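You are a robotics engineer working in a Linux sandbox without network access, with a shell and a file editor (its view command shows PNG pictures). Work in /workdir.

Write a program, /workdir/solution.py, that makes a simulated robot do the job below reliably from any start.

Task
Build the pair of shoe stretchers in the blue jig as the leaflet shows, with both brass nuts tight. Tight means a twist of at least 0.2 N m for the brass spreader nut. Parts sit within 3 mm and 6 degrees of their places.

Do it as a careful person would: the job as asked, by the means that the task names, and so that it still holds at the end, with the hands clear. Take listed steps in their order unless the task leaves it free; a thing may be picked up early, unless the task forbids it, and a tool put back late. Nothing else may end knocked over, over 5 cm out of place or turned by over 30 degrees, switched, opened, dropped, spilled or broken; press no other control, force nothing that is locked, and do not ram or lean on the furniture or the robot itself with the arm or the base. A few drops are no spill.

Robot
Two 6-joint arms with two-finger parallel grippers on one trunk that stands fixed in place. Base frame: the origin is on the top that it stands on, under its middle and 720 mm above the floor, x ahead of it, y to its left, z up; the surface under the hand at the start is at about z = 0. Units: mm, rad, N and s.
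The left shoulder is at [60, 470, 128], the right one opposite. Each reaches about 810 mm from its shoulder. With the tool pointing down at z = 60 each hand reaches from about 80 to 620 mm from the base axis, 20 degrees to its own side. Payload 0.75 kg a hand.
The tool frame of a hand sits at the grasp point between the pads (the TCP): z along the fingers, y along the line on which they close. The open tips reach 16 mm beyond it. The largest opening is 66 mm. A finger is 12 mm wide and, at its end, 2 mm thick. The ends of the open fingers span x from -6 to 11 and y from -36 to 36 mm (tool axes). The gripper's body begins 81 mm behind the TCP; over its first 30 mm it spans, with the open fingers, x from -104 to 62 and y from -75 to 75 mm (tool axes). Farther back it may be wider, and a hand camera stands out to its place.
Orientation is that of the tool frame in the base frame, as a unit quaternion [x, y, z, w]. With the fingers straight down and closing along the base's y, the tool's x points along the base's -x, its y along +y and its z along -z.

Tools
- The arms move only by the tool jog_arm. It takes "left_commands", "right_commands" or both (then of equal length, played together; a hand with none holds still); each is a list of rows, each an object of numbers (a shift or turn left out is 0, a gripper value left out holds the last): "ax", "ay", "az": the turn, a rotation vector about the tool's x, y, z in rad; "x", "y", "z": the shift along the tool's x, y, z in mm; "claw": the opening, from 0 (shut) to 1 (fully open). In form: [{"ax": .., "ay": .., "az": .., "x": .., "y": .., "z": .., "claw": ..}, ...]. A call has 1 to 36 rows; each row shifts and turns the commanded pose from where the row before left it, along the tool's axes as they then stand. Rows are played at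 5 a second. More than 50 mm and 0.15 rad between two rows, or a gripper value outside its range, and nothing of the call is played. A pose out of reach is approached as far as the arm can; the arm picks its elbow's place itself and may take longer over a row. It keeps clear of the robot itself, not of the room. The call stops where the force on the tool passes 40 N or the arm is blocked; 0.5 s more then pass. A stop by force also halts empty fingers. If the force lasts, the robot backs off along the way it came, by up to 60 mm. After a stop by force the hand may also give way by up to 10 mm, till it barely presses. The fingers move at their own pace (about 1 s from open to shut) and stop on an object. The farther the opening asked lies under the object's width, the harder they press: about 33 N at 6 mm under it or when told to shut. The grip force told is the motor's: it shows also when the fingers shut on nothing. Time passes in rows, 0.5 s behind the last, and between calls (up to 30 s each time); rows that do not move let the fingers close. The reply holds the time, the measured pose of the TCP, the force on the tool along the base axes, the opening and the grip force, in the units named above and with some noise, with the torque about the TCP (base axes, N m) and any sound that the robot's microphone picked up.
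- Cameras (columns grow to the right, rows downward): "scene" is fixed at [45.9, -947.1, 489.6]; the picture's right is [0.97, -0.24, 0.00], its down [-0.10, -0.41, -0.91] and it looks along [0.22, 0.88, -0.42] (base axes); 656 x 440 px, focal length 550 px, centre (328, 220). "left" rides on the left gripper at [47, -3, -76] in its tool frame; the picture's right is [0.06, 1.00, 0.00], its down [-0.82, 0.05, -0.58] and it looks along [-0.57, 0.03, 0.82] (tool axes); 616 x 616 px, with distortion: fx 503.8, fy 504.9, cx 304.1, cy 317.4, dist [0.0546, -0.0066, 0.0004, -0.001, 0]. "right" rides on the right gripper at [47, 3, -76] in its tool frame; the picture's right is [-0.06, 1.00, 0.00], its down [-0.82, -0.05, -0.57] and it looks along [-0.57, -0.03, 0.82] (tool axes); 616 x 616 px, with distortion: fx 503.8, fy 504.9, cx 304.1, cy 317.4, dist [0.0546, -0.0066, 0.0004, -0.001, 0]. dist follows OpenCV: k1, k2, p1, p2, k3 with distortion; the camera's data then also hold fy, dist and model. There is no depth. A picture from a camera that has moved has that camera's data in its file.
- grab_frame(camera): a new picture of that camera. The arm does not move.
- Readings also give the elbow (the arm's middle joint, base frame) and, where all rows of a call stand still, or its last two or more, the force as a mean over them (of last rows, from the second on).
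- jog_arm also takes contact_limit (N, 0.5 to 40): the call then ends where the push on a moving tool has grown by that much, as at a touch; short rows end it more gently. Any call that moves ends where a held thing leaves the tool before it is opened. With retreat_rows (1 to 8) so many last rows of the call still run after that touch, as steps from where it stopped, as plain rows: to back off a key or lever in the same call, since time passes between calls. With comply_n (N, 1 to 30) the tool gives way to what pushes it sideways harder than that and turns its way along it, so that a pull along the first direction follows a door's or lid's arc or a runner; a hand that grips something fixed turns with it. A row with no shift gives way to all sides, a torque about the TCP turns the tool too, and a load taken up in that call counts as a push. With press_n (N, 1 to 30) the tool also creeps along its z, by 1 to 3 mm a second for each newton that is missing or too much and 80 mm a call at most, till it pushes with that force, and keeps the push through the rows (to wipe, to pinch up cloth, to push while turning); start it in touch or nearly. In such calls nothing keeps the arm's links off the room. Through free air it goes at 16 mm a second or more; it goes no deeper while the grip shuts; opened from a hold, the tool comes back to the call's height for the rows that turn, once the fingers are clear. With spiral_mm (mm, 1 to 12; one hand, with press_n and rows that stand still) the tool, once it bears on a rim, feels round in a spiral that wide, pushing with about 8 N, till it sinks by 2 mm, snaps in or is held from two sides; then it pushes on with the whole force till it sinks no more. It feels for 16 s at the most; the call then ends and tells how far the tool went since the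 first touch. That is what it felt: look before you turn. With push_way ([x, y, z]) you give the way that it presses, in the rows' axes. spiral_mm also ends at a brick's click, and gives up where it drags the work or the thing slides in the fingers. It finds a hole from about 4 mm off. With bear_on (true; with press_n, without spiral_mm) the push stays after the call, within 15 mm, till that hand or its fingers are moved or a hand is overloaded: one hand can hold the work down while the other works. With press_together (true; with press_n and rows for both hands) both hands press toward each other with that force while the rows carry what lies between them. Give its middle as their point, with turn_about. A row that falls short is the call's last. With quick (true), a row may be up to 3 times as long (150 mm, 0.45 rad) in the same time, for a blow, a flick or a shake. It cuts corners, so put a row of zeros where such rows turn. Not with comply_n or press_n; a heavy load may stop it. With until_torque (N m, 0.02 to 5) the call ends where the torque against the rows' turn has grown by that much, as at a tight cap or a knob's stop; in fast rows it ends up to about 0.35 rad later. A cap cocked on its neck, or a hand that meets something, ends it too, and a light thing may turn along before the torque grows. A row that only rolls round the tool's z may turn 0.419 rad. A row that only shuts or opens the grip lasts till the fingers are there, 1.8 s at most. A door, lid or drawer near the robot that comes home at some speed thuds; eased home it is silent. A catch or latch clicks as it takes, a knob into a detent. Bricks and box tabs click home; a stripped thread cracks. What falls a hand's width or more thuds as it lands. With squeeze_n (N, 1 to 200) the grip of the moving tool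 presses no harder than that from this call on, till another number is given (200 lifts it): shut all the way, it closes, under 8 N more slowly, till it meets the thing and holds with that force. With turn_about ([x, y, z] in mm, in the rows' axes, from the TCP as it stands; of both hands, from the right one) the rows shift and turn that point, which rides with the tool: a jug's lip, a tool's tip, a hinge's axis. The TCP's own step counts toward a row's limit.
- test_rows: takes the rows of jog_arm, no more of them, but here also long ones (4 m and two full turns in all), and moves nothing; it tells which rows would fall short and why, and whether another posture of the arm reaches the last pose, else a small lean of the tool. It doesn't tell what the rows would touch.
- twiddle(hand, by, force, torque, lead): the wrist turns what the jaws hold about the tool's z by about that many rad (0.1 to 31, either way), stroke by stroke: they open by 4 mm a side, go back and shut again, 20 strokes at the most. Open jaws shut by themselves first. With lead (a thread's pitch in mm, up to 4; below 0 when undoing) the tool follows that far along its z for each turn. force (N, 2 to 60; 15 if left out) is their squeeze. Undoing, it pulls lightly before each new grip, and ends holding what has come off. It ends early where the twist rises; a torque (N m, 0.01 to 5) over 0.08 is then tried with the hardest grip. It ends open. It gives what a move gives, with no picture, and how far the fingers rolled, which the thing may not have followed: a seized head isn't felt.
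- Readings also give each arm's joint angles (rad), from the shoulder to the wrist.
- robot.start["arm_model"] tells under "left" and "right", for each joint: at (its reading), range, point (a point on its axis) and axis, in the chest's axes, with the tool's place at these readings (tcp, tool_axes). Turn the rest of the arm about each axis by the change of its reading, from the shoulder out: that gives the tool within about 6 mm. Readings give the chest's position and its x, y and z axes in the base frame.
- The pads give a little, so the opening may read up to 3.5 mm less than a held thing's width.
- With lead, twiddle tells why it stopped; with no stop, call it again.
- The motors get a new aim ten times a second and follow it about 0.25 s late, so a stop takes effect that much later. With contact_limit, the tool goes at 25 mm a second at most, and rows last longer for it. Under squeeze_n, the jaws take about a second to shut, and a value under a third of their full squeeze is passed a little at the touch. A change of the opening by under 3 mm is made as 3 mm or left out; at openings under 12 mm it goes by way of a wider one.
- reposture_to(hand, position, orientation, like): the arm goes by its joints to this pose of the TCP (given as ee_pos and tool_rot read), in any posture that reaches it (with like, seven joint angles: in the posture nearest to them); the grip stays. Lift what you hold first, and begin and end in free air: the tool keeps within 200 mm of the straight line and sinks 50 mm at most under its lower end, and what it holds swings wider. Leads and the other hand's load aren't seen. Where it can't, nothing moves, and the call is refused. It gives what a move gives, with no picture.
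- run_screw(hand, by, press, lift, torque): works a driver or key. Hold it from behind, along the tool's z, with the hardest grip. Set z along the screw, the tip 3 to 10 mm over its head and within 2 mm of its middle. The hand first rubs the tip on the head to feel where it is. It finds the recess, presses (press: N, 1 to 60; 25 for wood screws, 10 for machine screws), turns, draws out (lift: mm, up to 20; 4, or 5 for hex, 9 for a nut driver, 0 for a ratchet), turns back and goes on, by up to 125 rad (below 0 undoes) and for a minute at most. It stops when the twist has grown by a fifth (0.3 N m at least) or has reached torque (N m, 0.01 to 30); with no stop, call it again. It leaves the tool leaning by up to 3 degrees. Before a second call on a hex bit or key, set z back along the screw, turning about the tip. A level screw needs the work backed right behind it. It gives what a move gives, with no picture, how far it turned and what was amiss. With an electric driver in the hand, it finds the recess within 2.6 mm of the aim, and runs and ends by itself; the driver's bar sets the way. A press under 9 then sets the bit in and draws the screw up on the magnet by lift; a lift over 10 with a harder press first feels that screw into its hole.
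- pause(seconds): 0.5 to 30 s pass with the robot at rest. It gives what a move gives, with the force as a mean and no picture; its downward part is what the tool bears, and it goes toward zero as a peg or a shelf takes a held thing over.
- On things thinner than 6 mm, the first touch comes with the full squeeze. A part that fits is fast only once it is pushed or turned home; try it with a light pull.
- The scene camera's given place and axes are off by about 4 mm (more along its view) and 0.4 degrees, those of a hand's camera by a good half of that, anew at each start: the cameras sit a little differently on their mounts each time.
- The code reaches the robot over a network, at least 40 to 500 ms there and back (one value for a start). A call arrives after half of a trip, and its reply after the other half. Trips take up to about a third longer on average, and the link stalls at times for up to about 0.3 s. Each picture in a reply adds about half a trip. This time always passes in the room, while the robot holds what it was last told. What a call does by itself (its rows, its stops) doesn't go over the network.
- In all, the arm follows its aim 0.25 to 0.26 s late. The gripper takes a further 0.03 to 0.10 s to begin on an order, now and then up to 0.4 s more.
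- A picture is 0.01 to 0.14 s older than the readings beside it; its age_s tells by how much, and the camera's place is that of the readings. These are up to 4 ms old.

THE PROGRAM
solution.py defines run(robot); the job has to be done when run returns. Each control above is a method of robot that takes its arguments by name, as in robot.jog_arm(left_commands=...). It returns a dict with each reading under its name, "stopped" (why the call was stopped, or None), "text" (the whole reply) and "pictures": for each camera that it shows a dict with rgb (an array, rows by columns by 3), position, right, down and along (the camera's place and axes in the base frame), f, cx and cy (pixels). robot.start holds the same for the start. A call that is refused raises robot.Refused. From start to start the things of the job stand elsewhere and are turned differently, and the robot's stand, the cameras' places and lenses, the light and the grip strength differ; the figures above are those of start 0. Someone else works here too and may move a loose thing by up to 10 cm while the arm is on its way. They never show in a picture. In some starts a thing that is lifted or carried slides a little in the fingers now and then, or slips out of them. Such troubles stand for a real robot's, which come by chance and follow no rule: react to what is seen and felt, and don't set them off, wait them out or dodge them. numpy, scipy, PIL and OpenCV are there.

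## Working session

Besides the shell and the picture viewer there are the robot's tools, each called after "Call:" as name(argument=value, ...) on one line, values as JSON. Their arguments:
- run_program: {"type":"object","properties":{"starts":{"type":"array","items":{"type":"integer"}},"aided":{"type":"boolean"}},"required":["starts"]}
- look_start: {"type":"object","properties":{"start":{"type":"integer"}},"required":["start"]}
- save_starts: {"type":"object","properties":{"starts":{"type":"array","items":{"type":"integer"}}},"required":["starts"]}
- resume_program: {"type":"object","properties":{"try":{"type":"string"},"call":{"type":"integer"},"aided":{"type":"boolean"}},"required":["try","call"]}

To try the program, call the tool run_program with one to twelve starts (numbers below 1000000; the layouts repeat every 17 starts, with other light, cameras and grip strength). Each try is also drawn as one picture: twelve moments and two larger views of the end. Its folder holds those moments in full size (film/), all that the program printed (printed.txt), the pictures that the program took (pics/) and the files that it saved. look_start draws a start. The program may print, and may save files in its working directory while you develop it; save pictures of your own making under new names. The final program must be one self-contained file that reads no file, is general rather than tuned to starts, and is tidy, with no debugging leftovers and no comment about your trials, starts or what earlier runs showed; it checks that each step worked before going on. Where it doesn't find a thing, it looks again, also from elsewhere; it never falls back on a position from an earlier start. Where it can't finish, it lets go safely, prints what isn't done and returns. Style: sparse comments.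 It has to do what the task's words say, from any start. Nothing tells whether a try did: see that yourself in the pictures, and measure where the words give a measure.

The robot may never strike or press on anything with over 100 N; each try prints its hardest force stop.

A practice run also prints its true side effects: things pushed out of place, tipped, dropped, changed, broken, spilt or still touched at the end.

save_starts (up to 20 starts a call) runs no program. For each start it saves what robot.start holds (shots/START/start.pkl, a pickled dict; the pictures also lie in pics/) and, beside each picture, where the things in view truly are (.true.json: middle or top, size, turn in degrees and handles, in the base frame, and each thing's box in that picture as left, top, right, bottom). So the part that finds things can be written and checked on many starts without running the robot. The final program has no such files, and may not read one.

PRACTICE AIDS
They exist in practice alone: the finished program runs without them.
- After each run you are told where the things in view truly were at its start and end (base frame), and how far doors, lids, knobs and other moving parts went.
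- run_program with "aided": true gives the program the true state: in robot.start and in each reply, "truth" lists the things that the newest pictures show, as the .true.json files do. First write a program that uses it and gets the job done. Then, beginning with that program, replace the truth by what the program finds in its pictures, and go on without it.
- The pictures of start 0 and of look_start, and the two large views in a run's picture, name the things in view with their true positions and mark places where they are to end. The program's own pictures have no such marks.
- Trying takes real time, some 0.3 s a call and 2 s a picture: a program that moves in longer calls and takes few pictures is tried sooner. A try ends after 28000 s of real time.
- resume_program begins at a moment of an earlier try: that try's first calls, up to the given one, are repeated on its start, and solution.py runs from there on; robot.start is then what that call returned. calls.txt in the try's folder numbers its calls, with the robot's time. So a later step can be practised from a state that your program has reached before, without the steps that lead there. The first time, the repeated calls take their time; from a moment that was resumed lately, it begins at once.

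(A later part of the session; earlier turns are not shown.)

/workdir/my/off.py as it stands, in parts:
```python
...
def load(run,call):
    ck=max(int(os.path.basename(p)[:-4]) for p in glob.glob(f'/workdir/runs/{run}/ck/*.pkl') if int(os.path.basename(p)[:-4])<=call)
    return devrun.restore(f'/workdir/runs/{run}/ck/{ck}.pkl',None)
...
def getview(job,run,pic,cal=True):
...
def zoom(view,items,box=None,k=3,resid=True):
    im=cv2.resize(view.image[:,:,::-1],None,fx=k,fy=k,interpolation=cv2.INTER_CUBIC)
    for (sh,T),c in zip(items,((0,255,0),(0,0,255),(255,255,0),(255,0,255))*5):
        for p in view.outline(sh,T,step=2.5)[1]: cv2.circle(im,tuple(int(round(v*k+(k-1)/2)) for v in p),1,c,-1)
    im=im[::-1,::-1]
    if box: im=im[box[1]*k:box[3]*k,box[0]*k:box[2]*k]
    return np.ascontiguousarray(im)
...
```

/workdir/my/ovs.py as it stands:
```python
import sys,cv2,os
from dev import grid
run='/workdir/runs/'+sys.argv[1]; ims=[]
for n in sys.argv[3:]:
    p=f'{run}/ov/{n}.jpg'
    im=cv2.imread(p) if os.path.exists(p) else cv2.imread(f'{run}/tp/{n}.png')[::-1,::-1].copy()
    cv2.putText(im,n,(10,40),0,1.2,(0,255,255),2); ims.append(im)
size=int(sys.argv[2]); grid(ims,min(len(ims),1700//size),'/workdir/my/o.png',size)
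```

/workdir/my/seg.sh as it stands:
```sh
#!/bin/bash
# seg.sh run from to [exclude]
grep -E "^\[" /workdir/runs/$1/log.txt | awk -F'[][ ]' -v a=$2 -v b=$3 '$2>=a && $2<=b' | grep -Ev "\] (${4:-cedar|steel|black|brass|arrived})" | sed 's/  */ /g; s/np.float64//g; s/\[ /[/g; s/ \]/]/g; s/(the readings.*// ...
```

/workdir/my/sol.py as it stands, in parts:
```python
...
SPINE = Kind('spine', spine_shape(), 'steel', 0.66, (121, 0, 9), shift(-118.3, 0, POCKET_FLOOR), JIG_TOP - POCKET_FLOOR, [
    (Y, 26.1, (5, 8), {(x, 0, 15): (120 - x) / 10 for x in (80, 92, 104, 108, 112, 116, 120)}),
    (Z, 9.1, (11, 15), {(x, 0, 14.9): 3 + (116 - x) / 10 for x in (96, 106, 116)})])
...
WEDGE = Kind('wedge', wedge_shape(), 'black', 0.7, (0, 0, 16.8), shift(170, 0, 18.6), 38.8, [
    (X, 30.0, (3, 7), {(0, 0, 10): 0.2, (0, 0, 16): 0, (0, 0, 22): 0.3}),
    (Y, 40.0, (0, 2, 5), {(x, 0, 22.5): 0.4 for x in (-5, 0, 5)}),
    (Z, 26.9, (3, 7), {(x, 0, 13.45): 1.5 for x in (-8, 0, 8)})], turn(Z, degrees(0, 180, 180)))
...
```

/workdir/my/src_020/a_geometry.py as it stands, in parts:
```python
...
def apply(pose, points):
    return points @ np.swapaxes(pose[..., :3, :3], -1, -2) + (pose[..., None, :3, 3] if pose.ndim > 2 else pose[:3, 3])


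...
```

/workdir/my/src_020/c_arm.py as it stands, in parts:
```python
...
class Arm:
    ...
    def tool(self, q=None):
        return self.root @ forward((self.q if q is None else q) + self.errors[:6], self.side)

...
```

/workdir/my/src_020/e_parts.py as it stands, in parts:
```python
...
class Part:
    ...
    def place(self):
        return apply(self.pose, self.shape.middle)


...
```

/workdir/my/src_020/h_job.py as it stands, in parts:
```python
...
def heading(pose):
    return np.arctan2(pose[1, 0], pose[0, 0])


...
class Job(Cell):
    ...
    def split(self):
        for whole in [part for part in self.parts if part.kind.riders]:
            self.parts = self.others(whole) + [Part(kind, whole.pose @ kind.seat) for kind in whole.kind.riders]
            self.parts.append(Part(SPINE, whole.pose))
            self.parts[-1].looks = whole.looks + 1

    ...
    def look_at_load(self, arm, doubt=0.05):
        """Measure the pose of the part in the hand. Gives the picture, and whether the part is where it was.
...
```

```bash
cd /workdir/my; cat src/d_vision.py; sed -n 140,280p src/e_parts.py
```

```text
# ---------------------------------------------------------------- pictures

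TINTS = ('steel', 'cedar', 'black', 'brass')
CONTRASTS = {'cedar': ('steel', 'black'), 'black': ('cedar', 'brass'), 'brass': ('steel', 'cedar', 'black')}


@functools.lru_cache
def lens_maps(f, fy, cx, cy, distortion, size):
    given, ideal = (np.array([[f, 0, cx], [0, v, cy], [0, 0, 1]]) for v in (fy, f))
    return cv2.initUndistortRectifyMap(given, np.array(distortion, float), None, ideal, size, cv2.CV_32FC1)


def sample(image, pixels, method=cv2.INTER_LINEAR):
    pixels = pixels.astype(np.float32)
    return cv2.remap(image, pixels[..., 0], pixels[..., 1], method, borderMode=cv2.BORDER_REPLICATE)


class View:
    """A hand camera's picture, free of distortion, with the fingers masked out."""

    def __init__(self, arm, picture):
        self.focal, self.centre = picture['f'], np.array([picture['cx'], picture['cy']])
        self.size = picture['rgb'].shape[1::-1]
        maps = lens_maps(self.focal, picture['fy'], *self.centre, tuple(picture['dist']), self.size)
        self.image = cv2.GaussianBlur(cv2.remap(picture['rgb'], *maps, cv2.INTER_CUBIC), (0, 0), 0.7)
        self.arm, self.q, self.opening, self.sighting = arm, arm.joints_at(picture), arm.opening, None
        self.update()

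    def update(self):
        self.pose = self.arm.tool(self.q) @ self.arm.eye
        if self.sighting:
            _, camera, weight = self.sighting
            self.pose = self.pose @ exp6(VIEW_NOISE @ weight @ log6(inv(self.pose) @ camera))
        self.tool, self.screened = self.pose @ inv(self.arm.eye), (None, None)
        hidden = np.zeros(self.size[::-1], np.uint8)
        for finger in fingers(self.opening):
            cv2.fillConvexPoly(hidden, cv2.convexHull(self.project(apply(self.tool, finger)).astype(np.int32)), 1)
        doubt = np.sqrt(np.diag(self.arm.spread)[12:14].max())
        hidden = cv2.dilate(hidden, np.ones((int(9 + 10 * doubt),) * 2, np.uint8))
        self.free = np.pad(hidden[14:-14, 14:-14] == 0, 14)

    def project(self, points):
        local = (points - self.pose[:3, 3]) @ self.pose[:3, :3]
        return local[..., :2] / np.maximum(local[..., 2:], 5) * self.focal + self.centre

    def rays(self, pixels):
        flat = (pixels - self.centre) / self.focal
        return unit(np.concatenate([flat, np.ones_like(flat[..., :1])], -1)) @ self.pose[:3, :3].T

    def on_plane(self, pixels, height):
        rays = self.rays(pixels)
        return self.pose[:3, 3] + rays * (height - self.pose[2, 3]) / np.minimum(rays[..., 2:], -0.05)

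    def sees(self, points):
        cells = np.clip(np.round(self.project(points)), 0, np.array(self.size) - 1).astype(int)
        return self.free[cells[..., 1], cells[..., 0]] & ((points - self.pose[:3, 3]) @ self.pose[:3, 2] > 15)

    def blueness(self):
        light = np.log(self.image + np.float32(8))
        return cv2.GaussianBlur(light[..., 2] - light[..., 0], (0, 0), 1)

    def tones(self, points):
        """Redness, brightness and blueness where these points show."""
        light = np.log(sample(self.image, self.project(points)) + np.float32(4))
        return light - light[..., 1:2] * np.float32([1, 0, 1])

    def evidence(self, points, tint):
        """From -1 to 1, whether the points show in this tint; 0 where the picture cannot tell."""
        tones, behind = self.tones(points), sample(self.known, self.project(points), cv2.INTER_NEAREST)
        red, bright, blue = np.moveaxis(tones - self.arm.mat, -1, 0)
        glare = np.clip((tones[..., 1] + np.maximum(tones[..., 0], 0) - np.log(236)) / 0.04, 0, 1)
        pale = np.minimum((blue + 0.11) / 0.04, (0.2 - red) / 0.04)
        grey = np.minimum(pale, (red - 0.035) / 0.02)
        white = np.where(behind, -1, np.minimum(pale, (bright - min(0.5, np.log(235) - self.arm.mat[1])) / 0.05))
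        cedar = (red + 0.45 * blue - 0.185) / 0.04
        value = {'cedar': cedar, 'steel': np.maximum(grey, white),
                 'brass': np.maximum((-blue - 1.3 * red - 0.14) / 0.06, white),
                 'black': np.maximum(np.minimum(grey, (-0.15 - bright) / 0.1),
                                     np.minimum((-1.1 - bright) / 0.2, -cedar)),
                 'table': np.minimum(np.minimum(red - 0.12, -0.1 - blue) / 0.02, -cedar)}[tint]
        telling = self.shows(points) & np.isin(behind, [0] + [TINTS.index(t) + 1 for t in CONTRASTS.get(tint, ())])
        return (np.clip(value, -1 if tint == 'black' else glare - 1, 1) * telling).astype(np.float32)

    def cover(self, things, furniture):
        """Note the tint and the distance of known things in the picture. What lies beyond the table counts as hidden."""
        eye, cells = self.pose[:3, 3], np.array(self.size) // 4
        if self.screened[0] is not furniture:
            pixels = np.stack(np.meshgrid(*[np.arange(3.5, n, 8) for n in self.size]), -1)
            points = self.on_plane(pixels.reshape(-1, 2), 1)
            off = furniture.hides(eye, points) | (np.abs(points[:, :2]) > (370, TABLE_EDGE)).any(1)
            self.screened = furniture, cv2.resize(off.reshape(pixels.shape[:2]).astype(np.uint8), self.size)
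        self.known, nearest = self.screened[1] * np.uint8(9), np.full(cells[::-1], 1e3, np.float32)
        for shape, pose in sorted(things, key=lambda thing: TINTS.index(thing[0].tint)):
            points = apply(pose, shape.surface)
            spots = (self.project(points) // 4).astype(int)
            inside = ((spots >= 0) & (spots < cells)).all(1) & ((points - eye) @ self.pose[:3, 2] > 5)
            if inside.any():
                np.minimum.at(nearest, tuple(spots[inside].T[::-1]), norm(points[inside] - eye).astype(np.float32))
                for corners in shape.corners:
                    outline = cv2.convexHull(self.project(apply(pose, corners)).astype(np.int32))
                    cv2.fillConvexPoly(self.known, outline, TINTS.index(shape.tint) + 1)
        self.known = cv2.dilate(self.known, np.ones((5, 5), np.uint8))
        nearest = cv2.resize(cv2.erode(nearest, np.ones((5, 5))), self.size, interpolation=cv2.INTER_NEAREST)
        self.clear = np.where(self.known == 0, 1e4, np.where(self.known == 9, 0, nearest)).astype(np.float32)

    def shows(self, points):
        """Whether the points lie in the picture with nothing known in front of them."""
        clear = sample(self.clear, self.project(points), cv2.INTER_NEAREST)
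        return self.sees(points) & (norm(points - self.pose[:3, 3]) < clear)

    def outline(self, shape, pose, blockers=(), step=4):
        """Visible points on the shape's edges, with their pixels and the edges' outward normals."""
        eye, edges = apply(inv(pose), self.pose[:3, 3]), shape.edges
        toward = unit(eye - edges[:, :3])
        front, other = (toward * edges[:, 6:9]).sum(1), (toward * edges[:, 9:12]).sum(1)
        edges = edges[(front * other < 0) | (edges[:, 12] > 0) & (np.minimum(front, other) > 0.15)]
        ends = apply(pose, edges[:, :6].reshape(-1, 3))
        near = self.sees(ends).reshape(-1, 2).any(1)
        if not near.any():
            return np.zeros((0, 3)), np.zeros((0, 2)), np.zeros((0, 2))
        edges, (a, b) = edges[near], np.swapaxes(self.project(ends).reshape(-1, 2, 2)[near], 0, 1)
        length = norm(b - a) + 1e-9
        total = np.r_[0, np.cumsum(length)]
        along = np.arange(step / 2, total[-1], step)
        i = np.searchsorted(total, along) - 1
        t = ((along - total[i]) / length[i])[:, None]
        local = edges[i, :3] * (1 - t) + edges[i, 3:6] * t
        points = apply(pose, local)
        pixels, normals = self.project(points), (b - a)[i][:, ::-1] * [1, -1] / length[i, None]
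        outward = self.project(apply(pose, local + 0.2 * (edges[i, 6:9] + edges[i, 9:12]))) - pixels
        normals *= np.where((outward * normals).sum(1) < 0, -1, 1)[:, None]
        shown = self.unhidden(points, self.sees(points) & ~shape.hides(eye, local), blockers)
        return points[shown], pixels[shown], normals[shown]

    def unhidden(self, points, shown, blockers):
        for blocker, place in blockers:
            back = inv(place)
            origin, ray = apply(back, self.pose[:3, 3]), unit(points - self.pose[:3, 3]) @ place[:3, :3]
            close = shown & (norm(np.cross(blocker.middle - origin, ray)) < blocker.radius)
            if close.any():
                shown[close] = ~blocker.hides(origin, apply(back, points[close]))
        return shown

    def nearest_edges(self, pixels, normals, span, mask=None):
        """Offsets along the normals to the likeliest edge, and how distinct each is."""
        reach = np.arange(-int(span) - 2, int(span) + 3.0)
        line = pixels[:, None] + normals[:, None] * reach[:, None]
        aside = normals[:, None, ::-1] * [1.2, -1.2]
        profile = sum(sample(self.image if mask is None else mask, line + k * aside) / 3 for k in (-1, 0, 1))
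        slope = (profile[:, 2:] - profile[:, :-2]) / 2
        slope = norm(slope) if mask is None else np.maximum(-slope, 0)
        peaks = (slope[:, 1:-1] >= slope[:, :-2]) & (slope[:, 1:-1] > slope[:, 2:])
        k = (peaks * np.sqrt(slope[:, 1:-1]) * np.exp(-1.5 * (reach[2:-2] / span) ** 2)).argmax(1)
        rows = np.arange(len(k))
        before, top, after = (slope[rows, k + i] for i in range(3))
        weight = peaks[rows, k] * np.clip(top / 3 - 0.4, 0, 1)
        offset = reach[k + 2] + 0.5 * (before - after) / np.minimum(before - 2 * top + after, -1e-6)
        return np.where(weight > 0, offset, 0), weight

    def nearest_holes(self, shape, pose, span):
        """The shape's open holes, the pixel offsets to the likeliest dark spot near each, and how distinct that is."""
        for middle, normal, radius in shape.holes:
            point = apply(pose, middle)
            toward = self.pose[:3, 3] - point
            if unit(toward) @ pose[:3, :3] @ normal > 0.5 and self.sees(point + at(ring(0, 0, radius, 4), 0)).all():
                cell = radius * self.focal / norm(toward) / 4
                half = int(min(span / cell, 16))
                offsets = np.moveaxis(np.mgrid[-half - 12:half + 13, -half - 12:half + 13], 0, -1) * cell
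                light = np.log(sample(self.image, self.project(point) + offsets)[..., 0] + np.float32(8))
                darkness = (cv2.GaussianBlur(light, (0, 0), 5) - cv2.GaussianBlur(light, (0, 0), 2.2))[12:-12, 12:-12]
                offsets = offsets[12:-12, 12:-12]
                best = np.unravel_index((darkness * np.exp(-0.7 * (norm(offsets) / span) ** 2)).argmax(), darkness.shape)
                yield point, offsets[best], np.clip(darkness[best] / 0.15 - 1, 0, 1)

    def pull(self, points, normals):
        """How far each point's pixel moves along its normal when the point moves."""
        local = (points - self.pose[:3, 3]) @ self.pose[:3, :3]
        depth = local[:, 2:]
        return np.c_[normals, -(normals * local[:, :2]).sum(1, keepdims=True) / depth] * self.focal / depth \
            @ self.pose[:3, :3].T


def align(shape, pose, views, spans, prior, pivot=None, blockers=(), mask=None):
    """Move a shape onto the edges in the pictures. Gives its pose, the share of edges found and the information."""
    pivot = make(apply(pose, shape.middle)) if pivot is None else pivot
    start, total = inv(pivot) @ pose, np.eye(4)
    for span in spans:
        rows = []
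        for view in views:
            points, pixels, normals = view.outline(shape, pose, blockers, 4 if span < 6 else 6)
            if len(points):
                found = np.c_[points, normals, np.column_stack(view.nearest_edges(pixels, normals, span, mask)), np.ones(len(points))]
                for point, offset, distinct in view.nearest_holes(shape, pose, 3 * span) if span > 4 else ():
                    found = np.vstack([found] + [[*point, *way, offset @ way, 150 * distinct, 4] for way in np.eye(2)])
                pull = view.pull(found[:, :3], found[:, 3:5]) @ pivot[:3, :3]
                rows.append(np.c_[pull, np.cross(apply(inv(pivot), found[:, :3]), pull), found[:, 5:]])
        if sum(map(len, rows)) < 12:
            return pose, 0.0, np.zeros((6, 6))
        rows = np.vstack(rows)
        jacobian, offset, distinct = rows[:, :6] / rows[:, 8:], rows[:, 6] / rows[:, 8], rows[:, 7]
        step, scale, gone = np.zeros(6), max(span / 2, 0.6), log6(total)
        for _ in range(6):
            weighted = jacobian.T * distinct / (1 + ((offset - jacobian @ step) / scale) ** 2) ** 2 / (2 * scale) ** 2
            information = weighted @ jacobian
            step = np.linalg.solve(information + prior, weighted @ offset - prior @ gone)
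            scale = max(scale * 0.75, span / 8, 0.6)
        total = exp6(step) @ total
        pose = pivot @ total @ start
    return pose, (distinct / (1 + (offset - jacobian @ step) ** 4)).mean(), information


def find_jig(view):
    """The pose of the blue rectangle that the picture shows, or None."""
    cells = np.stack(np.meshgrid(np.arange(20, 700, 4.0), np.arange(-400, 400, 4.0), indexing='ij'), -1)
    points = np.dstack([cells, np.full(cells.shape[:2], JIG_TOP)])
    seen = view.sees(points).astype(np.float32)
    blue = sample(view.blueness(), view.project(points)) * seen
    offsets = np.stack(np.meshgrid(*[np.arange(-216, 217, 4.0)] * 2, [0.0], indexing='ij'), -1)[:, :, 0]
    best = (0.12, None)
    for yaw in degrees(-30, 30, 3):
        beyond = (np.abs(apply(turn(Z, -yaw), offsets)[..., :2]) - JIG_RIM.max(0)).max(-1)
        inner, outer = (beyond < 0).astype(np.float32), ((beyond > 0) & (beyond < 30)).astype(np.float32)
        (a, count), (b, rim) = ([cv2.filter2D(m, -1, k, borderType=0) for m in (blue, seen)] for k in (inner, outer))
        contrast = (a / (count + 1) - b / (rim + 1)) * (count > 0.6 * inner.sum()) * (rim > 0.4 * outer.sum())
        peak = np.unravel_index(contrast.argmax(), contrast.shape)
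        if contrast[peak] > best[0]:
            best = (contrast[peak], shift(*cells[peak]) @ turn(Z, yaw))
    return best[1]


def calibrate(view, blockers):
    """Teach the arm what the bench's edges in this picture tell."""
    arm, pose = view.arm, np.eye(4)
    (spread,), (span,) = arm.doubt(*arm.camera_model(view.q[None]))
    prior = np.linalg.inv(spread * 4)
    if span > 12:
        blue, probes = view.blueness(), at(np.mgrid[-120:121:20, -240:241:20].reshape(2, -1).T, JIG_TOP)
        probes = probes[view.sees(probes)]
        on, off = np.abs(probes[:, 1]) < 90, np.abs(probes[:, 1]) > 120
        if min(on.sum(), off.sum()) < 12:
            return False
        values = sample(blue, view.project(probes)[None])[0]
        level = (np.percentile(values[on], 60) + np.percentile(values[off], 65)) / 2
        mask = cv2.GaussianBlur(np.clip((blue - level) * 800 + 50, 0, 100), (0, 0), 1)
        pose = align(JIG, pose, [view], np.geomspace(min(span, 60), 6, 6), prior, view.pose, blockers, mask)[0]
    pivot = view.pose
    pose, score, information = align(BENCH, pose, [view], (min(span, 5), 3, 2.5), prior, pivot, blockers)
    if score < (0.75 if span > 8 else 0.55):
        return False
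    arm.learn(view.q, inv(pose) @ pivot, information)
    view.sighting = arm.sightings[-1]
    view.update()
    probes = at(np.mgrid[-130:131:30, 125:400:30].reshape(2, -1).T * [1, arm.side], MAT)
    if view.sees(probes).any():
        arm.mat_tones.append(view.tones(probes[None])[0, view.sees(probes)])
        arm.mat = np.median(np.vstack(arm.mat_tones), 0)
    return True


    cell, inside, whole = kind.shape.radius / 45, 0.0, 1.0
    for view in views:
        screen = make(apply(pose, kind.shape.middle), view.pose[:3, :3]) @ DOWN
        evidence = likeness(view, square(screen, cell, 62), kind)
        shade = silhouette(view, kind.shape, pose, screen, cell, 62)
        rim = cv2.dilate(shade, np.ones((int(10 / cell),) * 2)) - shade
        inside += (shade * np.maximum(evidence, 0)).sum()
        whole += (shade * np.abs(evidence) + rim * np.maximum(evidence, 0)).sum()
    return inside / whole


LOOSE, LEVEL = stiffness(8, 8, 5, 0.2, 0.2, 0.3), stiffness(8, 8, 0.1, 0.003, 0.003, 0.3)


def refine(kind, pose, views, blockers, prior=LOOSE, spans=(8, 8, 5, 5, 3, 2.5), pivot=None):
    """The pose that fits the pictures, near a given one, and a score of up to 1 for it."""
    if kind is SPINE and prior is LOOSE:
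        pose, spans = align(kind.shape, pose, views, spans[:-2], LEVEL, blockers=blockers)[0], spans[-3:]
    pose, share, _ = align(kind.shape, pose, views, spans, prior, pivot, blockers)
    return pose, (share + overlap(kind, pose, views)) / 2


def guesses(kind, place, views, attitudes, lifts, count):
    """The poses near a place whose silhouettes cover the part's colour best."""
    shape = kind.shape
    cell, half, reach = (shape.radius / 36, 46, 26) if kind.base is SPINE else (shape.radius / 18, 24, 12)
    maps = [likeness(view, square(make(place), cell, half + reach), kind) for view in views]
    poses = make(place) @ attitudes @ make(-shape.middle)
    poses[:, 2, 3] -= hover(shape, poses)
    poses = np.concatenate([shift(z=lift) @ poses for lift in lifts])
    below = place[2] - apply(poses, shape.middle[None])[:, 0, 2]
    if len(lifts) > 1:
        poses = poses[np.argsort(np.abs(below - 3))[:3 * len(attitudes)]]
    else:
        poses[:, 2, 3] += np.maximum(below - 15, 0)
    scores = []
    for pose in poses:
        match = sum(cv2.matchTemplate(evidence, silhouette(view, shape, pose, make(place), cell, half), cv2.TM_CCORR)
                    for view, evidence in zip(views, maps))
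        pose[:2, 3] += (np.array(np.unravel_index(match.argmax(), match.shape)) - reach) * cell
        scores.append(match.max() * cell ** 2)
    chosen = []
    for i in np.argsort(scores)[::-1]:
        if all(apart(kind, poses[i], other)[1] > 8 / shape.radius + 0.1 for _, other in chosen):
            chosen.append((scores[i], poses[i]))
            if len(chosen) == count:
                break
    return chosen


def apart(kind, a, b):
    """The distance and the angle between two poses of a part, up to its symmetry."""
    distance = norm(apply(a, kind.shape.middle) - apply(b, kind.shape.middle))
    if kind is NUT:
        return distance, np.arccos(min(abs(a[:3, 2] @ b[:3, 2]), 1))
    cosine = (np.einsum('ij,nij->n', b[:3, :3], (a @ kind.twins)[:, :3, :3]).max() - 1) / 2
    return distance, np.arccos(np.clip(cosine, -1, 1))


def sunk(kind, pose, blockers):
    """How far a part in this pose would reach into the ground or into other things, beyond what its holes allow."""
    points, depths = apply(pose, kind.shape.surface[::3]), [0, -hover(kind.shape, pose) - 1 - 3 * (kind is SPINE)]
    for shape, place in blockers:
        local = apply(inv(place), points)
        if norm(local - shape.middle).min() < shape.radius:
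            depths += [-outside(planes, local).min() - 3 for planes in shape.solids]
    return max(depths)


def identify(tint, place, views, blockers):
    """The part that best explains a patch of colour, with its score."""
    kinds = [kind for kind in KINDS if kind.tint == tint]
    around = at(ring(0, 0, kinds[0].shape.radius, 12), 0)
    views = best_views(views, place + np.vstack([around * 0.8, around * 0.3]), 4)[0]
    piled = tint != 'steel' and (np.abs(place[:2]) < (140, 125)).all()
    random, best, found = np.random.default_rng(len(blockers)), (0.0, None), []
    for stage in range(3 if views else 0):
        earlier, found = found, []
        for kind in kinds:
            if stage == 1:
                near = [pose for _, pose, other in earlier[:4] if other is kind]
                attitudes = [exp6(np.c_[np.zeros((100, 3)), random.normal(0, 0.05 if kind is SPINE else 0.22, (100, 3))])
                             @ pose for pose in near]
            elif stage == 2 and kind is not SPINE:
                attitudes = [make(rotation=Rotation.random(200 if kind is NUT else 1000, random).as_matrix())]
            else:
                attitudes = [turn(Z, degrees(0, 355, 5 if kind is SPINE else 10)) @ pose
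                             for pose, _ in (kind.stances[:1] if kind is SPINE and stage == 0 else kind.stances[:6])]
            if attitudes:
                attitudes = make(rotation=np.concatenate(attitudes)[:, :3, :3])
                lifts = np.arange(0, 57, 7.0) if piled else [0.0]
                found += [(*guess, kind) for guess in guesses(kind, place, views[:3], attitudes, lifts, 4)]
        found.sort(key=lambda guess: -guess[0])
        for cover, pose, kind in found:
            if cover > max(0.8 * found[0][0], 100):
                pose, score = refine(kind, pose, views, blockers)
                best = max(best, (score - 0.02 * sunk(kind, pose, blockers), Part(kind, pose)), key=lambda pair: pair[0])
        if best[0] > GOOD[tint] or best[0] < POOR - 0.1 * piled:
            break
    return best


GOOD, POOR, FAIR = {'cedar': 0.87, 'steel': 0.78, 'black': 0.8, 'brass': 0.83}, 0.5, 0.68


def discover(views, parts, furniture, places):
    """Add to the parts whatever else the pictures show over these places, given as a grid."""
    for tint in ('cedar', 'steel', 'black', 'brass'):
        tried, misses, changed = np.zeros(places.shape[:2], bool), 0, True
        while misses < 3:
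            blockers = [(part.shape, part.pose) for part in parts]
            if changed:
                for view in views:
                    view.cover(blockers, furniture)
                maps = np.array([agreement(views, places + Z * height, tint) - height / 500 for height in HEIGHTS])
            level, *cell = np.unravel_index((maps * ~tried).argmax(), maps.shape)
            complete = all(sum(part.kind is kind for part in parts) >= 2 for kind in KINDS if kind.tint == tint)
            if (maps * ~tried).max() < (0.55 if complete else 0.3):
                break
            place = places[tuple(cell)] + Z * HEIGHTS[level]
            score, part = identify(tint, place, views, blockers)
            changed = score > FAIR and (score > GOOD[tint] or sum(other.kind is part.kind for other in parts) < 2)
            tried |= norm((places - place)[..., :2]) < (12 if changed else 30)
            LOG(tint, place, round(maps[level, cell[0], cell[1]], 2), round(score, 2), part and part.kind.name)
            if changed:
                parts.append(part)
            else:
                misses += 1


def agreement(views, points, tint):
    """How far all pictures agree that there is something of this tint at each point."""
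    votes = np.array([view.evidence(points, tint) for view in views])
    agreed = np.where(votes > 0, votes, 2 * votes).sum(0) / (np.abs(votes).sum(0) + 0.4)
    return cv2.GaussianBlur(np.maximum(agreed, 0), (0, 0), {'brass': 1.3, 'black': 1.7}.get(tint, 2.5))


HEIGHTS = (7, 17, 28, 39, 50)
```

```bash
cd /workdir/my; W=170 ./seg.sh 020_start5 740 880 "cedar|steel|black|brass|arrived|review|trace|twist|plan|STOPPED" | head -120
```

```text
[745 p156 t1449] -- nut -1
[748 p157 t1458] confirm nut 0.81 0.7 0.0 0
[750 p157 t1462] settle 1 [0.36 -0.14 0.16]
[751 p157 t1464] at grip [[2.05 -0.56 0.48]]
[752 p157 t1466] gripped 24.5 25.4
[754 p158 t1468] load 0.78 [-0.11 0.39 -0.11 -0.13 0.61 0.11] 24.5
[754 p158 t1468] -- nut -1
[756 p159 t1474] load 0.69 [0.07 0.04 0.04 0.55 0.39 0.1] 24.5
[756 p159 t1474] spine 0.72 [-0.4 0.42 0. 0. 0. -0.05]
[756 p159 t1474] miss [-0.84 1.39 23.07] slack [0.09 0.26 -0.05]
[757 p159 t1477] settle 1 [0.85 -1.05 -0.74]
[758 p159 t1479] settle 2 [-0.07 -1.12 -0.98]
[759 p159 t1482] settle 3 [0.65 -0.77 0.06]
[760 p159 t1484] settle 4 [0.05 0.11 1.89]
[761 p160 t1484] load 0.69 [-0.01 0.01 -0. -0.32 0.6 0.02] 24.1
[761 p160 t1484] miss [0.18 0.84 1.71] slack [0.31 0.22 0.07]
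[762 p160 t1486] down [0.03 1.48 11.17]
[762 p160 t1486] BLOCKED
[763 p160 t1488] -- nut -1
[765 p161 t1490] load 0.72 [-0.11 -0.08 -0.06 0.16 -1.31 -0.11] 24.1
[765 p161 t1490] spine 0.65 [-0.14 0.3 0. 0. -0. 0.11]
[765 p161 t1490] miss [-0.62 -0.82 21.46] slack [-0.04 0.11 0.02]
[766 p161 t1492] settle 1 [-0.59 -0.98 -3.75]
[767 p161 t1495] settle 2 [-0.48 -0.08 0.1]
[768 p162 t1495] load 0.74 [-0.05 0.03 -0.03 0.03 -0.79 -0.24] 24.1
[768 p162 t1495] miss [-0.9 0.3 -0.03] slack [0.08 0.23 -0.02]
[769 p162 t1498] settle 3 [-0.54 -0.26 -1.15]
[770 p163 t1498] load 0.73 [-0. 0.02 0. -0.38 -0.3 -0.06] 24.1
[770 p163 t1498] miss [-0.78 0.36 -1.26] slack [0.21 0.17 0.17]
[771 p163 t1500] touch
[771 p163 t1500] down [0.51 -0.3 11.49]
[771 p163 t1500] BLOCKED
[772 p163 t1502] -- nut -1
[774 p164 t1504] load 0.75 [0.04 -0.04 0.02 0.34 0.48 -0.19] 24.1
[774 p164 t1504] spine 0.76 [0.09 0.27 0. -0. -0. 0.13]
[774 p164 t1504] miss [0.51 0.11 32.15] slack [0.41 0.29 -0.04]
[775 p164 t1507] settle 1 [0.01 0.57 5.7]
[776 p164 t1509] settle 2 [0.72 -0.76 -0.86]
[777 p164 t1511] settle 3 [-0.43 -1.24 -1.21]
[778 p164 t1514] settle 4 [0.94 0.72 2.05]
[779 p164 t1516] settle 5 [-0.09 -0.03 0.87]
[780 p165 t1516] load 0.75 [-0.03 -0.02 -0.02 0.1 -0.49 0.01] 24.1
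[780 p165 t1516] miss [0.38 0.8 0.32] slack [0.13 0.21 -0.03]
[781 p165 t1518] down [1.53 1.22 11.65]
[781 p165 t1518] BLOCKED
[782 p165 t1520] -- nut -1
[784 p166 t1522] load 0.74 [0. 0.05 0. -0.43 0.47 0.05] 24.1
[784 p166 t1522] spine 0.88 [0.03 0.32 -0. -0. 0. 0.15]
[784 p166 t1522] miss [-1.82 1.46 21.28] slack [0.11 0.2 0.01]
[785 p166 t1525] settle 1 [0.22 0.26 2.82]
[786 p167 t1525] load 0.73 [-0.02 -0.01 -0.01 0.12 -0.39 0.1] 24.1
[786 p167 t1525] miss [0.53 1.08 2.74] slack [0.15 0.17 0.16]
[787 p167 t1527] settle 2 [0.45 1.04 0.13]
[788 p167 t1530] settle 3 [0.04 0.59 0.66]
[789 p168 t1530] load 0.73 [0.01 0.02 0.01 -0.28 0.19 0.03] 24.1
[789 p168 t1530] miss [0.36 1.1 0.64] slack [0.19 0.18 0.13]
[790 p168 t1533] settle 4 [-0.06 0.76 0.2]
[791 p168 t1535] settle 5 [-0.25 0.32 -1.94]
[792 p169 t1535] load 0.73 [-0.01 -0. -0. 0.04 -0.26 -0.07] 24.1
[792 p169 t1535] miss [-0.05 0.84 -1.85] slack [0.07 0.09 0.03]
[793 p169 t1537] down [1.32 1.8 11.61]
[793 p169 t1537] BLOCKED
[794 p169 t1539] -- nut -1
[796 p170 t1541] load 0.72 [-0.01 0.01 -0.01 0.37 -0.19 -0.07] 24.1
[796 p170 t1541] spine 0.88 [0.04 0.33 -0. -0. 0. 0.14]
[796 p170 t1541] miss [-0.8 1.27 22.38] slack [0.15 0.13 0.07]
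[797 p170 t1544] settle 1 [-0.18 -0.95 -1.68]
[798 p170 t1546] settle 2 [0.14 0.06 0.86]
[799 p171 t1546] load 0.73 [0. -0.01 -0. -0.05 0.27 -0.06] 24.1
[799 p171 t1546] miss [0.51 0.53 0.74] slack [0.26 0.29 0.14]
[800 p171 t1548] down [0.88 2.18 11.31]
[800 p171 t1548] BLOCKED
[801 p171 t1550] -- nut -1
[803 p172 t1555] load 0.75 [-0.01 0.09 -0. -0.38 -0.26 -0.01] 24.1
[804 p172 t1558] settle 1 [0.97 0.65 -0.38]
[805 p172 t1559] put [1.14 -1.96 0.75]
[810 p173 t1565] rests 0.81 ((2.3034225630941934), (0.00012497536209058518))
[816 p176 t1581] -- nut -1
[818 p177 t1586] confirm nut 0.81 0.4 0.0 0
[820 p177 t1590] settle 1 [0.9 -0.18 0.38]
[821 p177 t1592] at grip [[1.44 -0.32 0.01]]
[822 p177 t1593] gripped 0.0 25.4
[822 p177 t1593] TROUBLE the grip on the nut has failed
[832 p180 t1614] instead 0.0 None
[832 p180 t1614] -- nut -1
[834 p181 t1617] confirm nut 0.77 0.2 0.0 0
[836 p181 t1622] settle 1 [0.9 0.31 0.22]
[837 p181 t1623] at grip [[0.23 -0.54 0.11]]
[838 p181 t1625] gripped 23.8 25.4
[840 p182 t1627] load 0.78 [0.4 0.46 0.18 0.13 0.99 -0.29] 23.8
[840 p182 t1627] -- nut -1
[843 p183 t1637] load 0.69 [0.01 0.03 0. 0.76 -0.51 0.] 23.8
[843 p183 t1637] spine 0.54 [0.33 -0.01 -0. -0. 0. -0.08]
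[843 p183 t1637] miss [-3.03 -4.78 30.99] slack [-0.04 -0.18 -0.23]
[844 p183 t1640] settle 1 [0.99 -0.02 -1.83]
[845 p183 t1642] settle 2 [-0.03 -0.15 -2.68]
[846 p184 t1642] load 0.71 [0.01 -0.06 0. 0.05 -0.16 0.11] 23.8
[846 p184 t1642] miss [-0.74 0.1 -2.87] slack [-0.05 -0.12 -0.05]
[847 p184 t1644] down [1.49 1.98 11.67]
[847 p184 t1644] BLOCKED
[848 p184 t1646] -- nut -1
[850 p185 t1648] load 0.68 [-0.15 0.01 -0.08 -0.65 1.28 -0.13] 23.8
[850 p185 t1648] spine 0.53 [0.16 0.02 -0. 0. 0. -0.09]
[850 p185 t1648] miss [-0.27 0.51 25.62] slack [-0.1 -0.02 -0.18]
[851 p185 t1650] settle 1 [0.16 -0.33 -0.65]
[852 p186 t1650] load 0.71 [0.09 0. 0.05 0.15 -2.08 -0.15] 23.8
[852 p186 t1650] miss [-0.4 -0.14 -0.9] slack [0.13 -0.14 -0.16]
[853 p186 t1652] touch
[853 p186 t1652] down [-0.08 -2.03 11.78]
[853 p186 t1652] BLOCKED
[854 p186 t1654] -- nut -1
[856 p187 t1656] load 0.68 [-0.05 0.05 -0.03 -0.43 2.06 -0.08] 23.8
[856 p187 t1656] spine 0.52 [0.04 -0.05 0. -0. 0. -0.1]
[856 p187 t1656] miss [-1.47 4.33 26.44] slack [0.06 -0. -0.31]
[857 p187 t1659] settle 1 [-1.36 0.89 1.74]
[858 p187 t1661] settle 2 [-0.07 -1.46 -0.6]
[859 p187 t1664] settle 3 [-1.21 0.3 -0.61]
[860 p187 t1666] settle 4 [-0.34 -1.79 -2.21]
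[861 p187 t1669] settle 5 [-0.64 0.99 -1.64]
[862 p188 t1669] load 0.68 [0.05 -0.04 0.03 -0. -1.09 -0.13] 23.8
```

```bash
cd /workdir/my; cat > t30.py <<'EOF'
import sys
from off import *
run=sys.argv[1]; ims=[]
for spec in sys.argv[2:]:
    call,pic=map(int,spec.split(':'))
    job=load(run,call); v=getview(job,run,pic); arm=v.arm
    sp=min((p for p in job.parts if p.kind is SPINE),key=lambda p:abs(p.place[1]-v.tool[1,3]))
    items=[(sp.shape,sp.pose)]
    if arm.load:
        job.snap=lambda a:v; job.look_at_load(arm); items.append((arm.load.shape,v.tool@arm.load.pose))
    items+=[(p.shape,p.pose) for p in job.parts if p.kind is WEDGE and p.station==sp.station]
    print(pic,'stud',apply(sp.pose,np.array([170,0,57.])).round(2),'yaw',round(heading(sp.pose)*57,2),'load',arm.load and apply(v.tool@arm.load.pose,np.array([[0,0,0.],[0,0,12]])).round(2).tolist())
    im=zoom(v,items,(170,200,450,560),2); cv2.putText(im,str(pic),(5,25),0,0.8,(0,255,255),2); ims.append(im)
cv2.imwrite('o.png',np.vstack([np.hstack(ims[i:i+3]) for i in range(0,len(ims),3)]))
EOF
python t30.py 020_start5 755:159 755:160 782:169 841:183 841:184 848:186
```

```text
159 stud [ 52.03 -55.14  78.8 ] yaw -0.16 load [[50.9, -53.45, 106.27], [50.78, -53.46, 118.27]]
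160 stud [ 52.03 -55.14  78.8 ] yaw -0.16 load [[51.89, -54.02, 84.91], [51.81, -53.95, 96.91]]
169 stud [ 51.71 -54.44  78.8 ] yaw -0.03 load [[52.22, -54.69, 81.32], [52.17, -54.79, 93.32]]
183 stud [ 51.76 -53.99  78.8 ] yaw 0.17 load [[48.96, -58.78, 114.19], [49.05, -58.56, 126.19]]
184 stud [ 51.76 -53.99  78.8 ] yaw 0.17 load [[51.42, -53.75, 80.3], [51.3, -53.8, 92.3]]
186 stud [ 51.99 -54.    78.8 ] yaw 0.12 load [[51.65, -54.28, 82.34], [51.77, -53.7, 94.33]]
```

View /workdir/my/o.png

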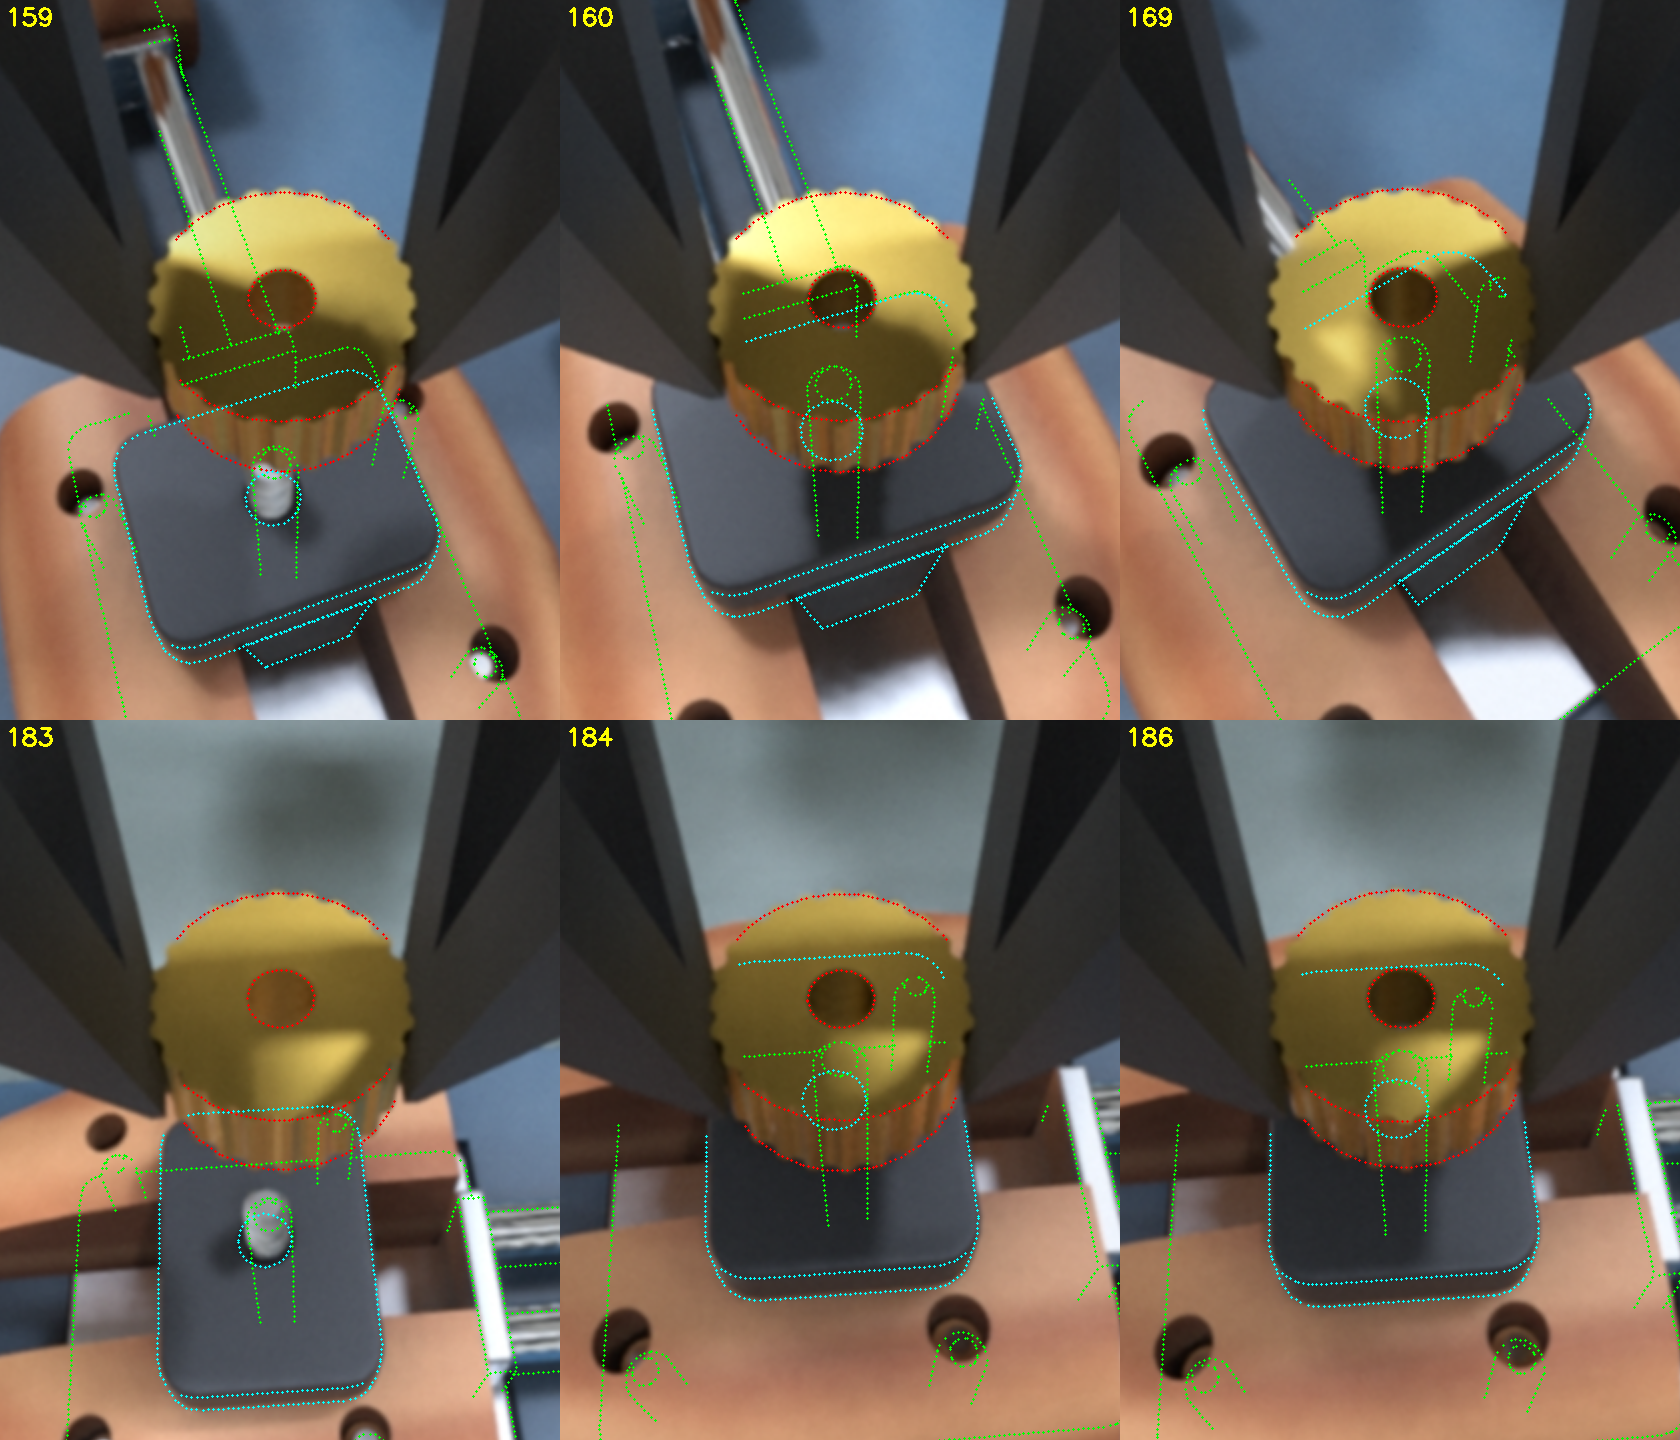

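```bash
cd /workdir/my; W=210 ./seg.sh 020_start3 266 300 "cedar|steel|black|brass|review|trace|twist|plan|STOPPED" | head -60; W=170 ./seg.sh 020_start14 752 753 | head -20;  python ovs.py 020_start3 500 90 91 92 93
```

```text
[266 p89 t534] arrived right 0 [-0.9 0.1 1.8] [1.0697, 0.9082, 0.7384, -0.2509, 1.4083, -2.0636] [-0.0033, -0.004, 0.0058, 0.0016, -0.0023, 0.0128] [0.0, 0.0046, 0.0491, -0.0022, -0.0525, 0.0126]
[266 p89 t534] home [-0.74 -0. 1.26]
[267 p89 t535] arrived right 0 [-0.2 0.4 -1.] [1.07, 0.9102, 0.7378, -0.2498, 1.4069, -2.064] [0.002, -0.0261, 0.0082, 0.0062, -0.0064, 0.0088] [0.0, 0.0, 0.0, 0.0, 0.0, 0.0]
[269 p89 t539] arrived right 1.0 [0.5 1.8 1.8] [1.0702, 0.9308, 0.5055, -0.2461, 1.6096, -2.1037] [0.0017, -0.0267, 0.0313, 0.0098, -0.0216, 0.0001] [0.0, 0.0148, -0.2003, 0.0044, 0.1865, -0.044]
[271 p90 t540] SET right toe half 1 0.96 0.97 [-0.18 0.09 -0.01] [-0.25 0.28 -0.03 0.39 0.12 0.25]
[271 p90 t540] -- right toe half -1
[272 p90 t546] arrived right 1.0 [-7.1 -3.8 -5.1] [0.5821, -0.0673, 2.1521, -0.204, 0.8754, -2.4971] [-0.0003, -0.0176, 0.0083, 0.0038, 0.0038, 0.0012] [-0.4851, -0.9656, 1.573, 0.0363, -0.6921, -0.3884]
[273 p91 t546] confirm right toe half 0.97 0.3 0.1 0
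[274 p91 t547] arrived right 1.0 [-2.7 -2.7 -4.4] [0.5821, -0.016, 2.1517, -0.2202, 0.8435, -2.4788] [0.0022, 0.0014, -0.0027, -0.0021, 0.0056, 0.0088] [0.0, 0.0293, 0.0295, -0.0098, -0.0574, 0.0162]
[275 p91 t550] arrived right 0.9 [2.8 1.4 3.6] [0.5857, 0.0157, 2.1552, -0.2361, 0.7942, -2.4583] [-0.0013, 0.0001, 0.0116, 0.0009, -0.0052, 0.0055] [-0.0101, 0.0344, 0.0289, -0.021, -0.0619, 0.0182]
[275 p91 t550] settle 1 [2.89 1.39 3.6]
[276 p91 t552] arrived right 0.45 [0. 0.2 0.1] [0.5823, 0.0125, 2.1726, -0.2273, 0.7772, -2.4715] [0.0012, 0.0027, 0.0072, -0.0052, 0.0021, 0.0157] [-0.0101, 0.0344, 0.0289, -0.021, -0.0619, 0.0102]
[276 p91 t552] settle 2 [0.03 0.29 0.13]
[277 p91 t555] arrived right 0 [0.3 -0.2 -0.2] [0.5811, 0.0793, 2.2127, -0.2552, 0.6734, -2.434] [0.0035, 0.0013, 0.006, -0.0081, 0.0055, 0.0193] [0.0, 0.0655, 0.0403, -0.0282, -0.1031, 0.0367]
[277 p91 t555] at grip [[0.21 0.02 -0.21]]
[278 p91 t556] gripped 29.9 32.8
[279 p91 t558] arrived right 1.0 [1.5 0.3 1.4] [0.5816, 0.0179, 2.1784, -0.2345, 0.7582, -2.4583] [0.003, -0.0167, -0.0119, 0.0021, 0.012, 0.0026] [0.0, -0.0575, -0.0342, 0.025, 0.0893, -0.0325]
[280 p92 t558] load 0.94 [-0.33 0.95 -0.31 0.33 0.34 -1.35] 29.9
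[280 p92 t558] -- right toe half -1
[281 p92 t561] arrived right 1.0 [14. -23.2 -3.2] [0.921, 0.4684, 1.3766, -0.2781, 1.2313, -2.1178] [0.0498, 0.0003, -0.0256, 0.0208, -0.0143, 0.0014] [0.3762, 0.4465, -0.8127, -0.0172, 0.4354, 0.3299]
[281 p92 t561] TROUBLE the right arm is held up by something
[283 p92 t564] -- right toe half -1
[284 p92 t565] arrived right 1.0 [14.9 -22.7 -2.6] [0.9213, 0.4717, 1.3695, -0.2809, 1.2361, -2.1162] [0.0445, -0.0018, -0.0155, 0.0244, -0.0301, -0.007] [0.0, 0.0, 0.0, 0.0, 0.0, 0.0]
[284 p92 t565] TROUBLE the right arm is held up by something
[286 p92 t568] -- right toe half -1
[287 p92 t569] arrived right 1.0 [15.7 -22.4 -2.6] [0.9203, 0.4715, 1.37, -0.2811, 1.2316, -2.1166] [0.0456, -0.0017, -0.016, 0.0246, -0.0256, -0.0067] [0.0, 0.0, 0.0, 0.0, 0.0, 0.0]
[287 p92 t569] TROUBLE the right arm is held up by something
[289 p92 t572] -- right toe half -1
[290 p92 t574] arrived right 1.0 [16.3 -22.1 -2.2] [0.9197, 0.4722, 1.3675, -0.281, 1.2317, -2.1157] [0.0462, -0.0024, -0.0135, 0.0245, -0.0257, -0.0075] [0.0, 0.0, 0.0, 0.0, 0.0, 0.0]
[290 p92 t574] TROUBLE the right arm is held up by something
[292 p92 t576] -- right toe half -1
[293 p92 t578] arrived right 1.0 [16.9 -22.2 -2.4] [0.9187, 0.473, 1.3669, -0.281, 1.2302, -2.1164] [0.0472, -0.0032, -0.0129, 0.0245, -0.0243, -0.0069] [0.0, 0.0, 0.0, 0.0, 0.0, 0.0]
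[293 p92 t578] TROUBLE the right arm is held up by something
[295 p92 t580] -- right toe half -1
[296 p92 t586] arrived right 1.0 [1.4 0.7 0.5] [0.869, 0.3978, 1.6117, -0.1964, 1.3738, -0.6735] [-0.0068, -0.0014, 0.0148, 0.0099, -0.0032, 0.0103] [-0.0937, 0.1271, 0.2545, 0.0639, -0.0585, 1.4601]
[297 p93 t586] slid 0 5 0.55
[297 p93 t586] slid 0 10 0.63
[297 p93 t586] slid -0.25 10 0.72
[297 p93 t586] load 0.72 [-2.03 0.27 7.96 0.45 -14.91 -1.84] 29.4
[298 p93 t590] arrived right 0.9 [1.5 -3.3 -0.4] [0.9223, 0.5785, 1.4322, -0.3054, 1.615, -0.5613] [0.0011, -0.0038, 0.0117, 0.0039, -0.0053, 0.0073] [-0.01, 0.1835, 0.0212, -0.1157, -0.0443, 0.006]
[298 p93 t590] settle 1 [0.99 -3.37 -0.16]
[299 p93 t592] arrived right 0.45 [-0.1 0.3 0.2] [0.9313, 0.5759, 1.4321, -0.3064, 1.6083, -0.5662] [-0.0009, -0.0011, 0.0089, 0.0051, -0.0005, 0.0102] [-0.01, 0.0249, 0.0212, -0.0077, -0.0443, 0.006]
[299 p93 t592] settle 2 [0.19 0.33 0.06]
[300 p93 t593] arrived right 0 [0.1 0.1 -0.1] [0.9308, 0.5916, 1.4419, -0.3066, 1.5846, -0.5618] [-0.0009, -0.0009, 0.0078, 0.0058, 0.0012, 0.0134] [0.0, 0.0149, 0.0101, 0.0, -0.024, 0.007]
[300 p93 t593] put [0.12 0.13 -1.05]
[752 p165 t1194] trace 1 5 0.79 0.88 [1.67 0.89 -0.09 0.37 0.08 0.51]
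[752 p165 t1194] trace -1 4 0.86 0.62 [0.07 0.33 0.23 -0.09 0.08 -0.08]
[752 p165 t1194] review spine 1 [-15.52 55.01 50.5] 0.53 0.34 [1.05 0.06 -0.02 0. -0. 0.38]
[752 p165 t1194] review spine -1 [-14.93 -54.63 50.5] 0.66 0.21 [0.37 -0.63 -0.02 -0. -0.01 0.14]
[752 p165 t1194] review left toe half 1 [74.28 82.14 42.61] 0.93 0.71 [1.68 -0.14 -0.5 0.02 0.04 0.02]
[752 p165 t1194] review left toe half -1 [74.54 -27.21 42.76] 0.96 0.68 [0. -0.36 -0.2 -0.17 0.07 -0.01]
[752 p165 t1194] review right toe half 1 [74.44 29.87 42.53] 0.95 0.6 [1.64 -0.18 -0.3 0.08 0.22 -0.01]
[752 p165 t1194] review right toe half -1 [75.13 -80.08 42.86] 0.94 0.45 [0.06 -0.08 -0.03 0.09 0.23 -0.1]
[752 p165 t1194] review heel block 1 [-96.06 56.09 46.81] 0.84 0.29 [1.16 0.3 -1.13 0.42 0.08 -0.06]
[752 p165 t1194] review wedge -1 [52.3 -53.67 54.02] 0.8 0.3 [-0.03 -0.1 0.13 -0.01 0.15 0.36]
[752 p165 t1194] review nut 1 [51.61 54.38 76.42] 0.89 0.85 [1.13 1.49 -2.77 0.43 0.62 0.07]
[752 p165 t1194] -- right toe half 1
[752 p165 t1194] no grip takes the right toe half to its place 1.2
[752 p165 t1194] no grip takes the right toe half to its place -1
[752 p165 t1194] no grip takes the right toe half to its place -4
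[752 p165 t1194] TROUBLE no grip takes the right toe half to its place
```

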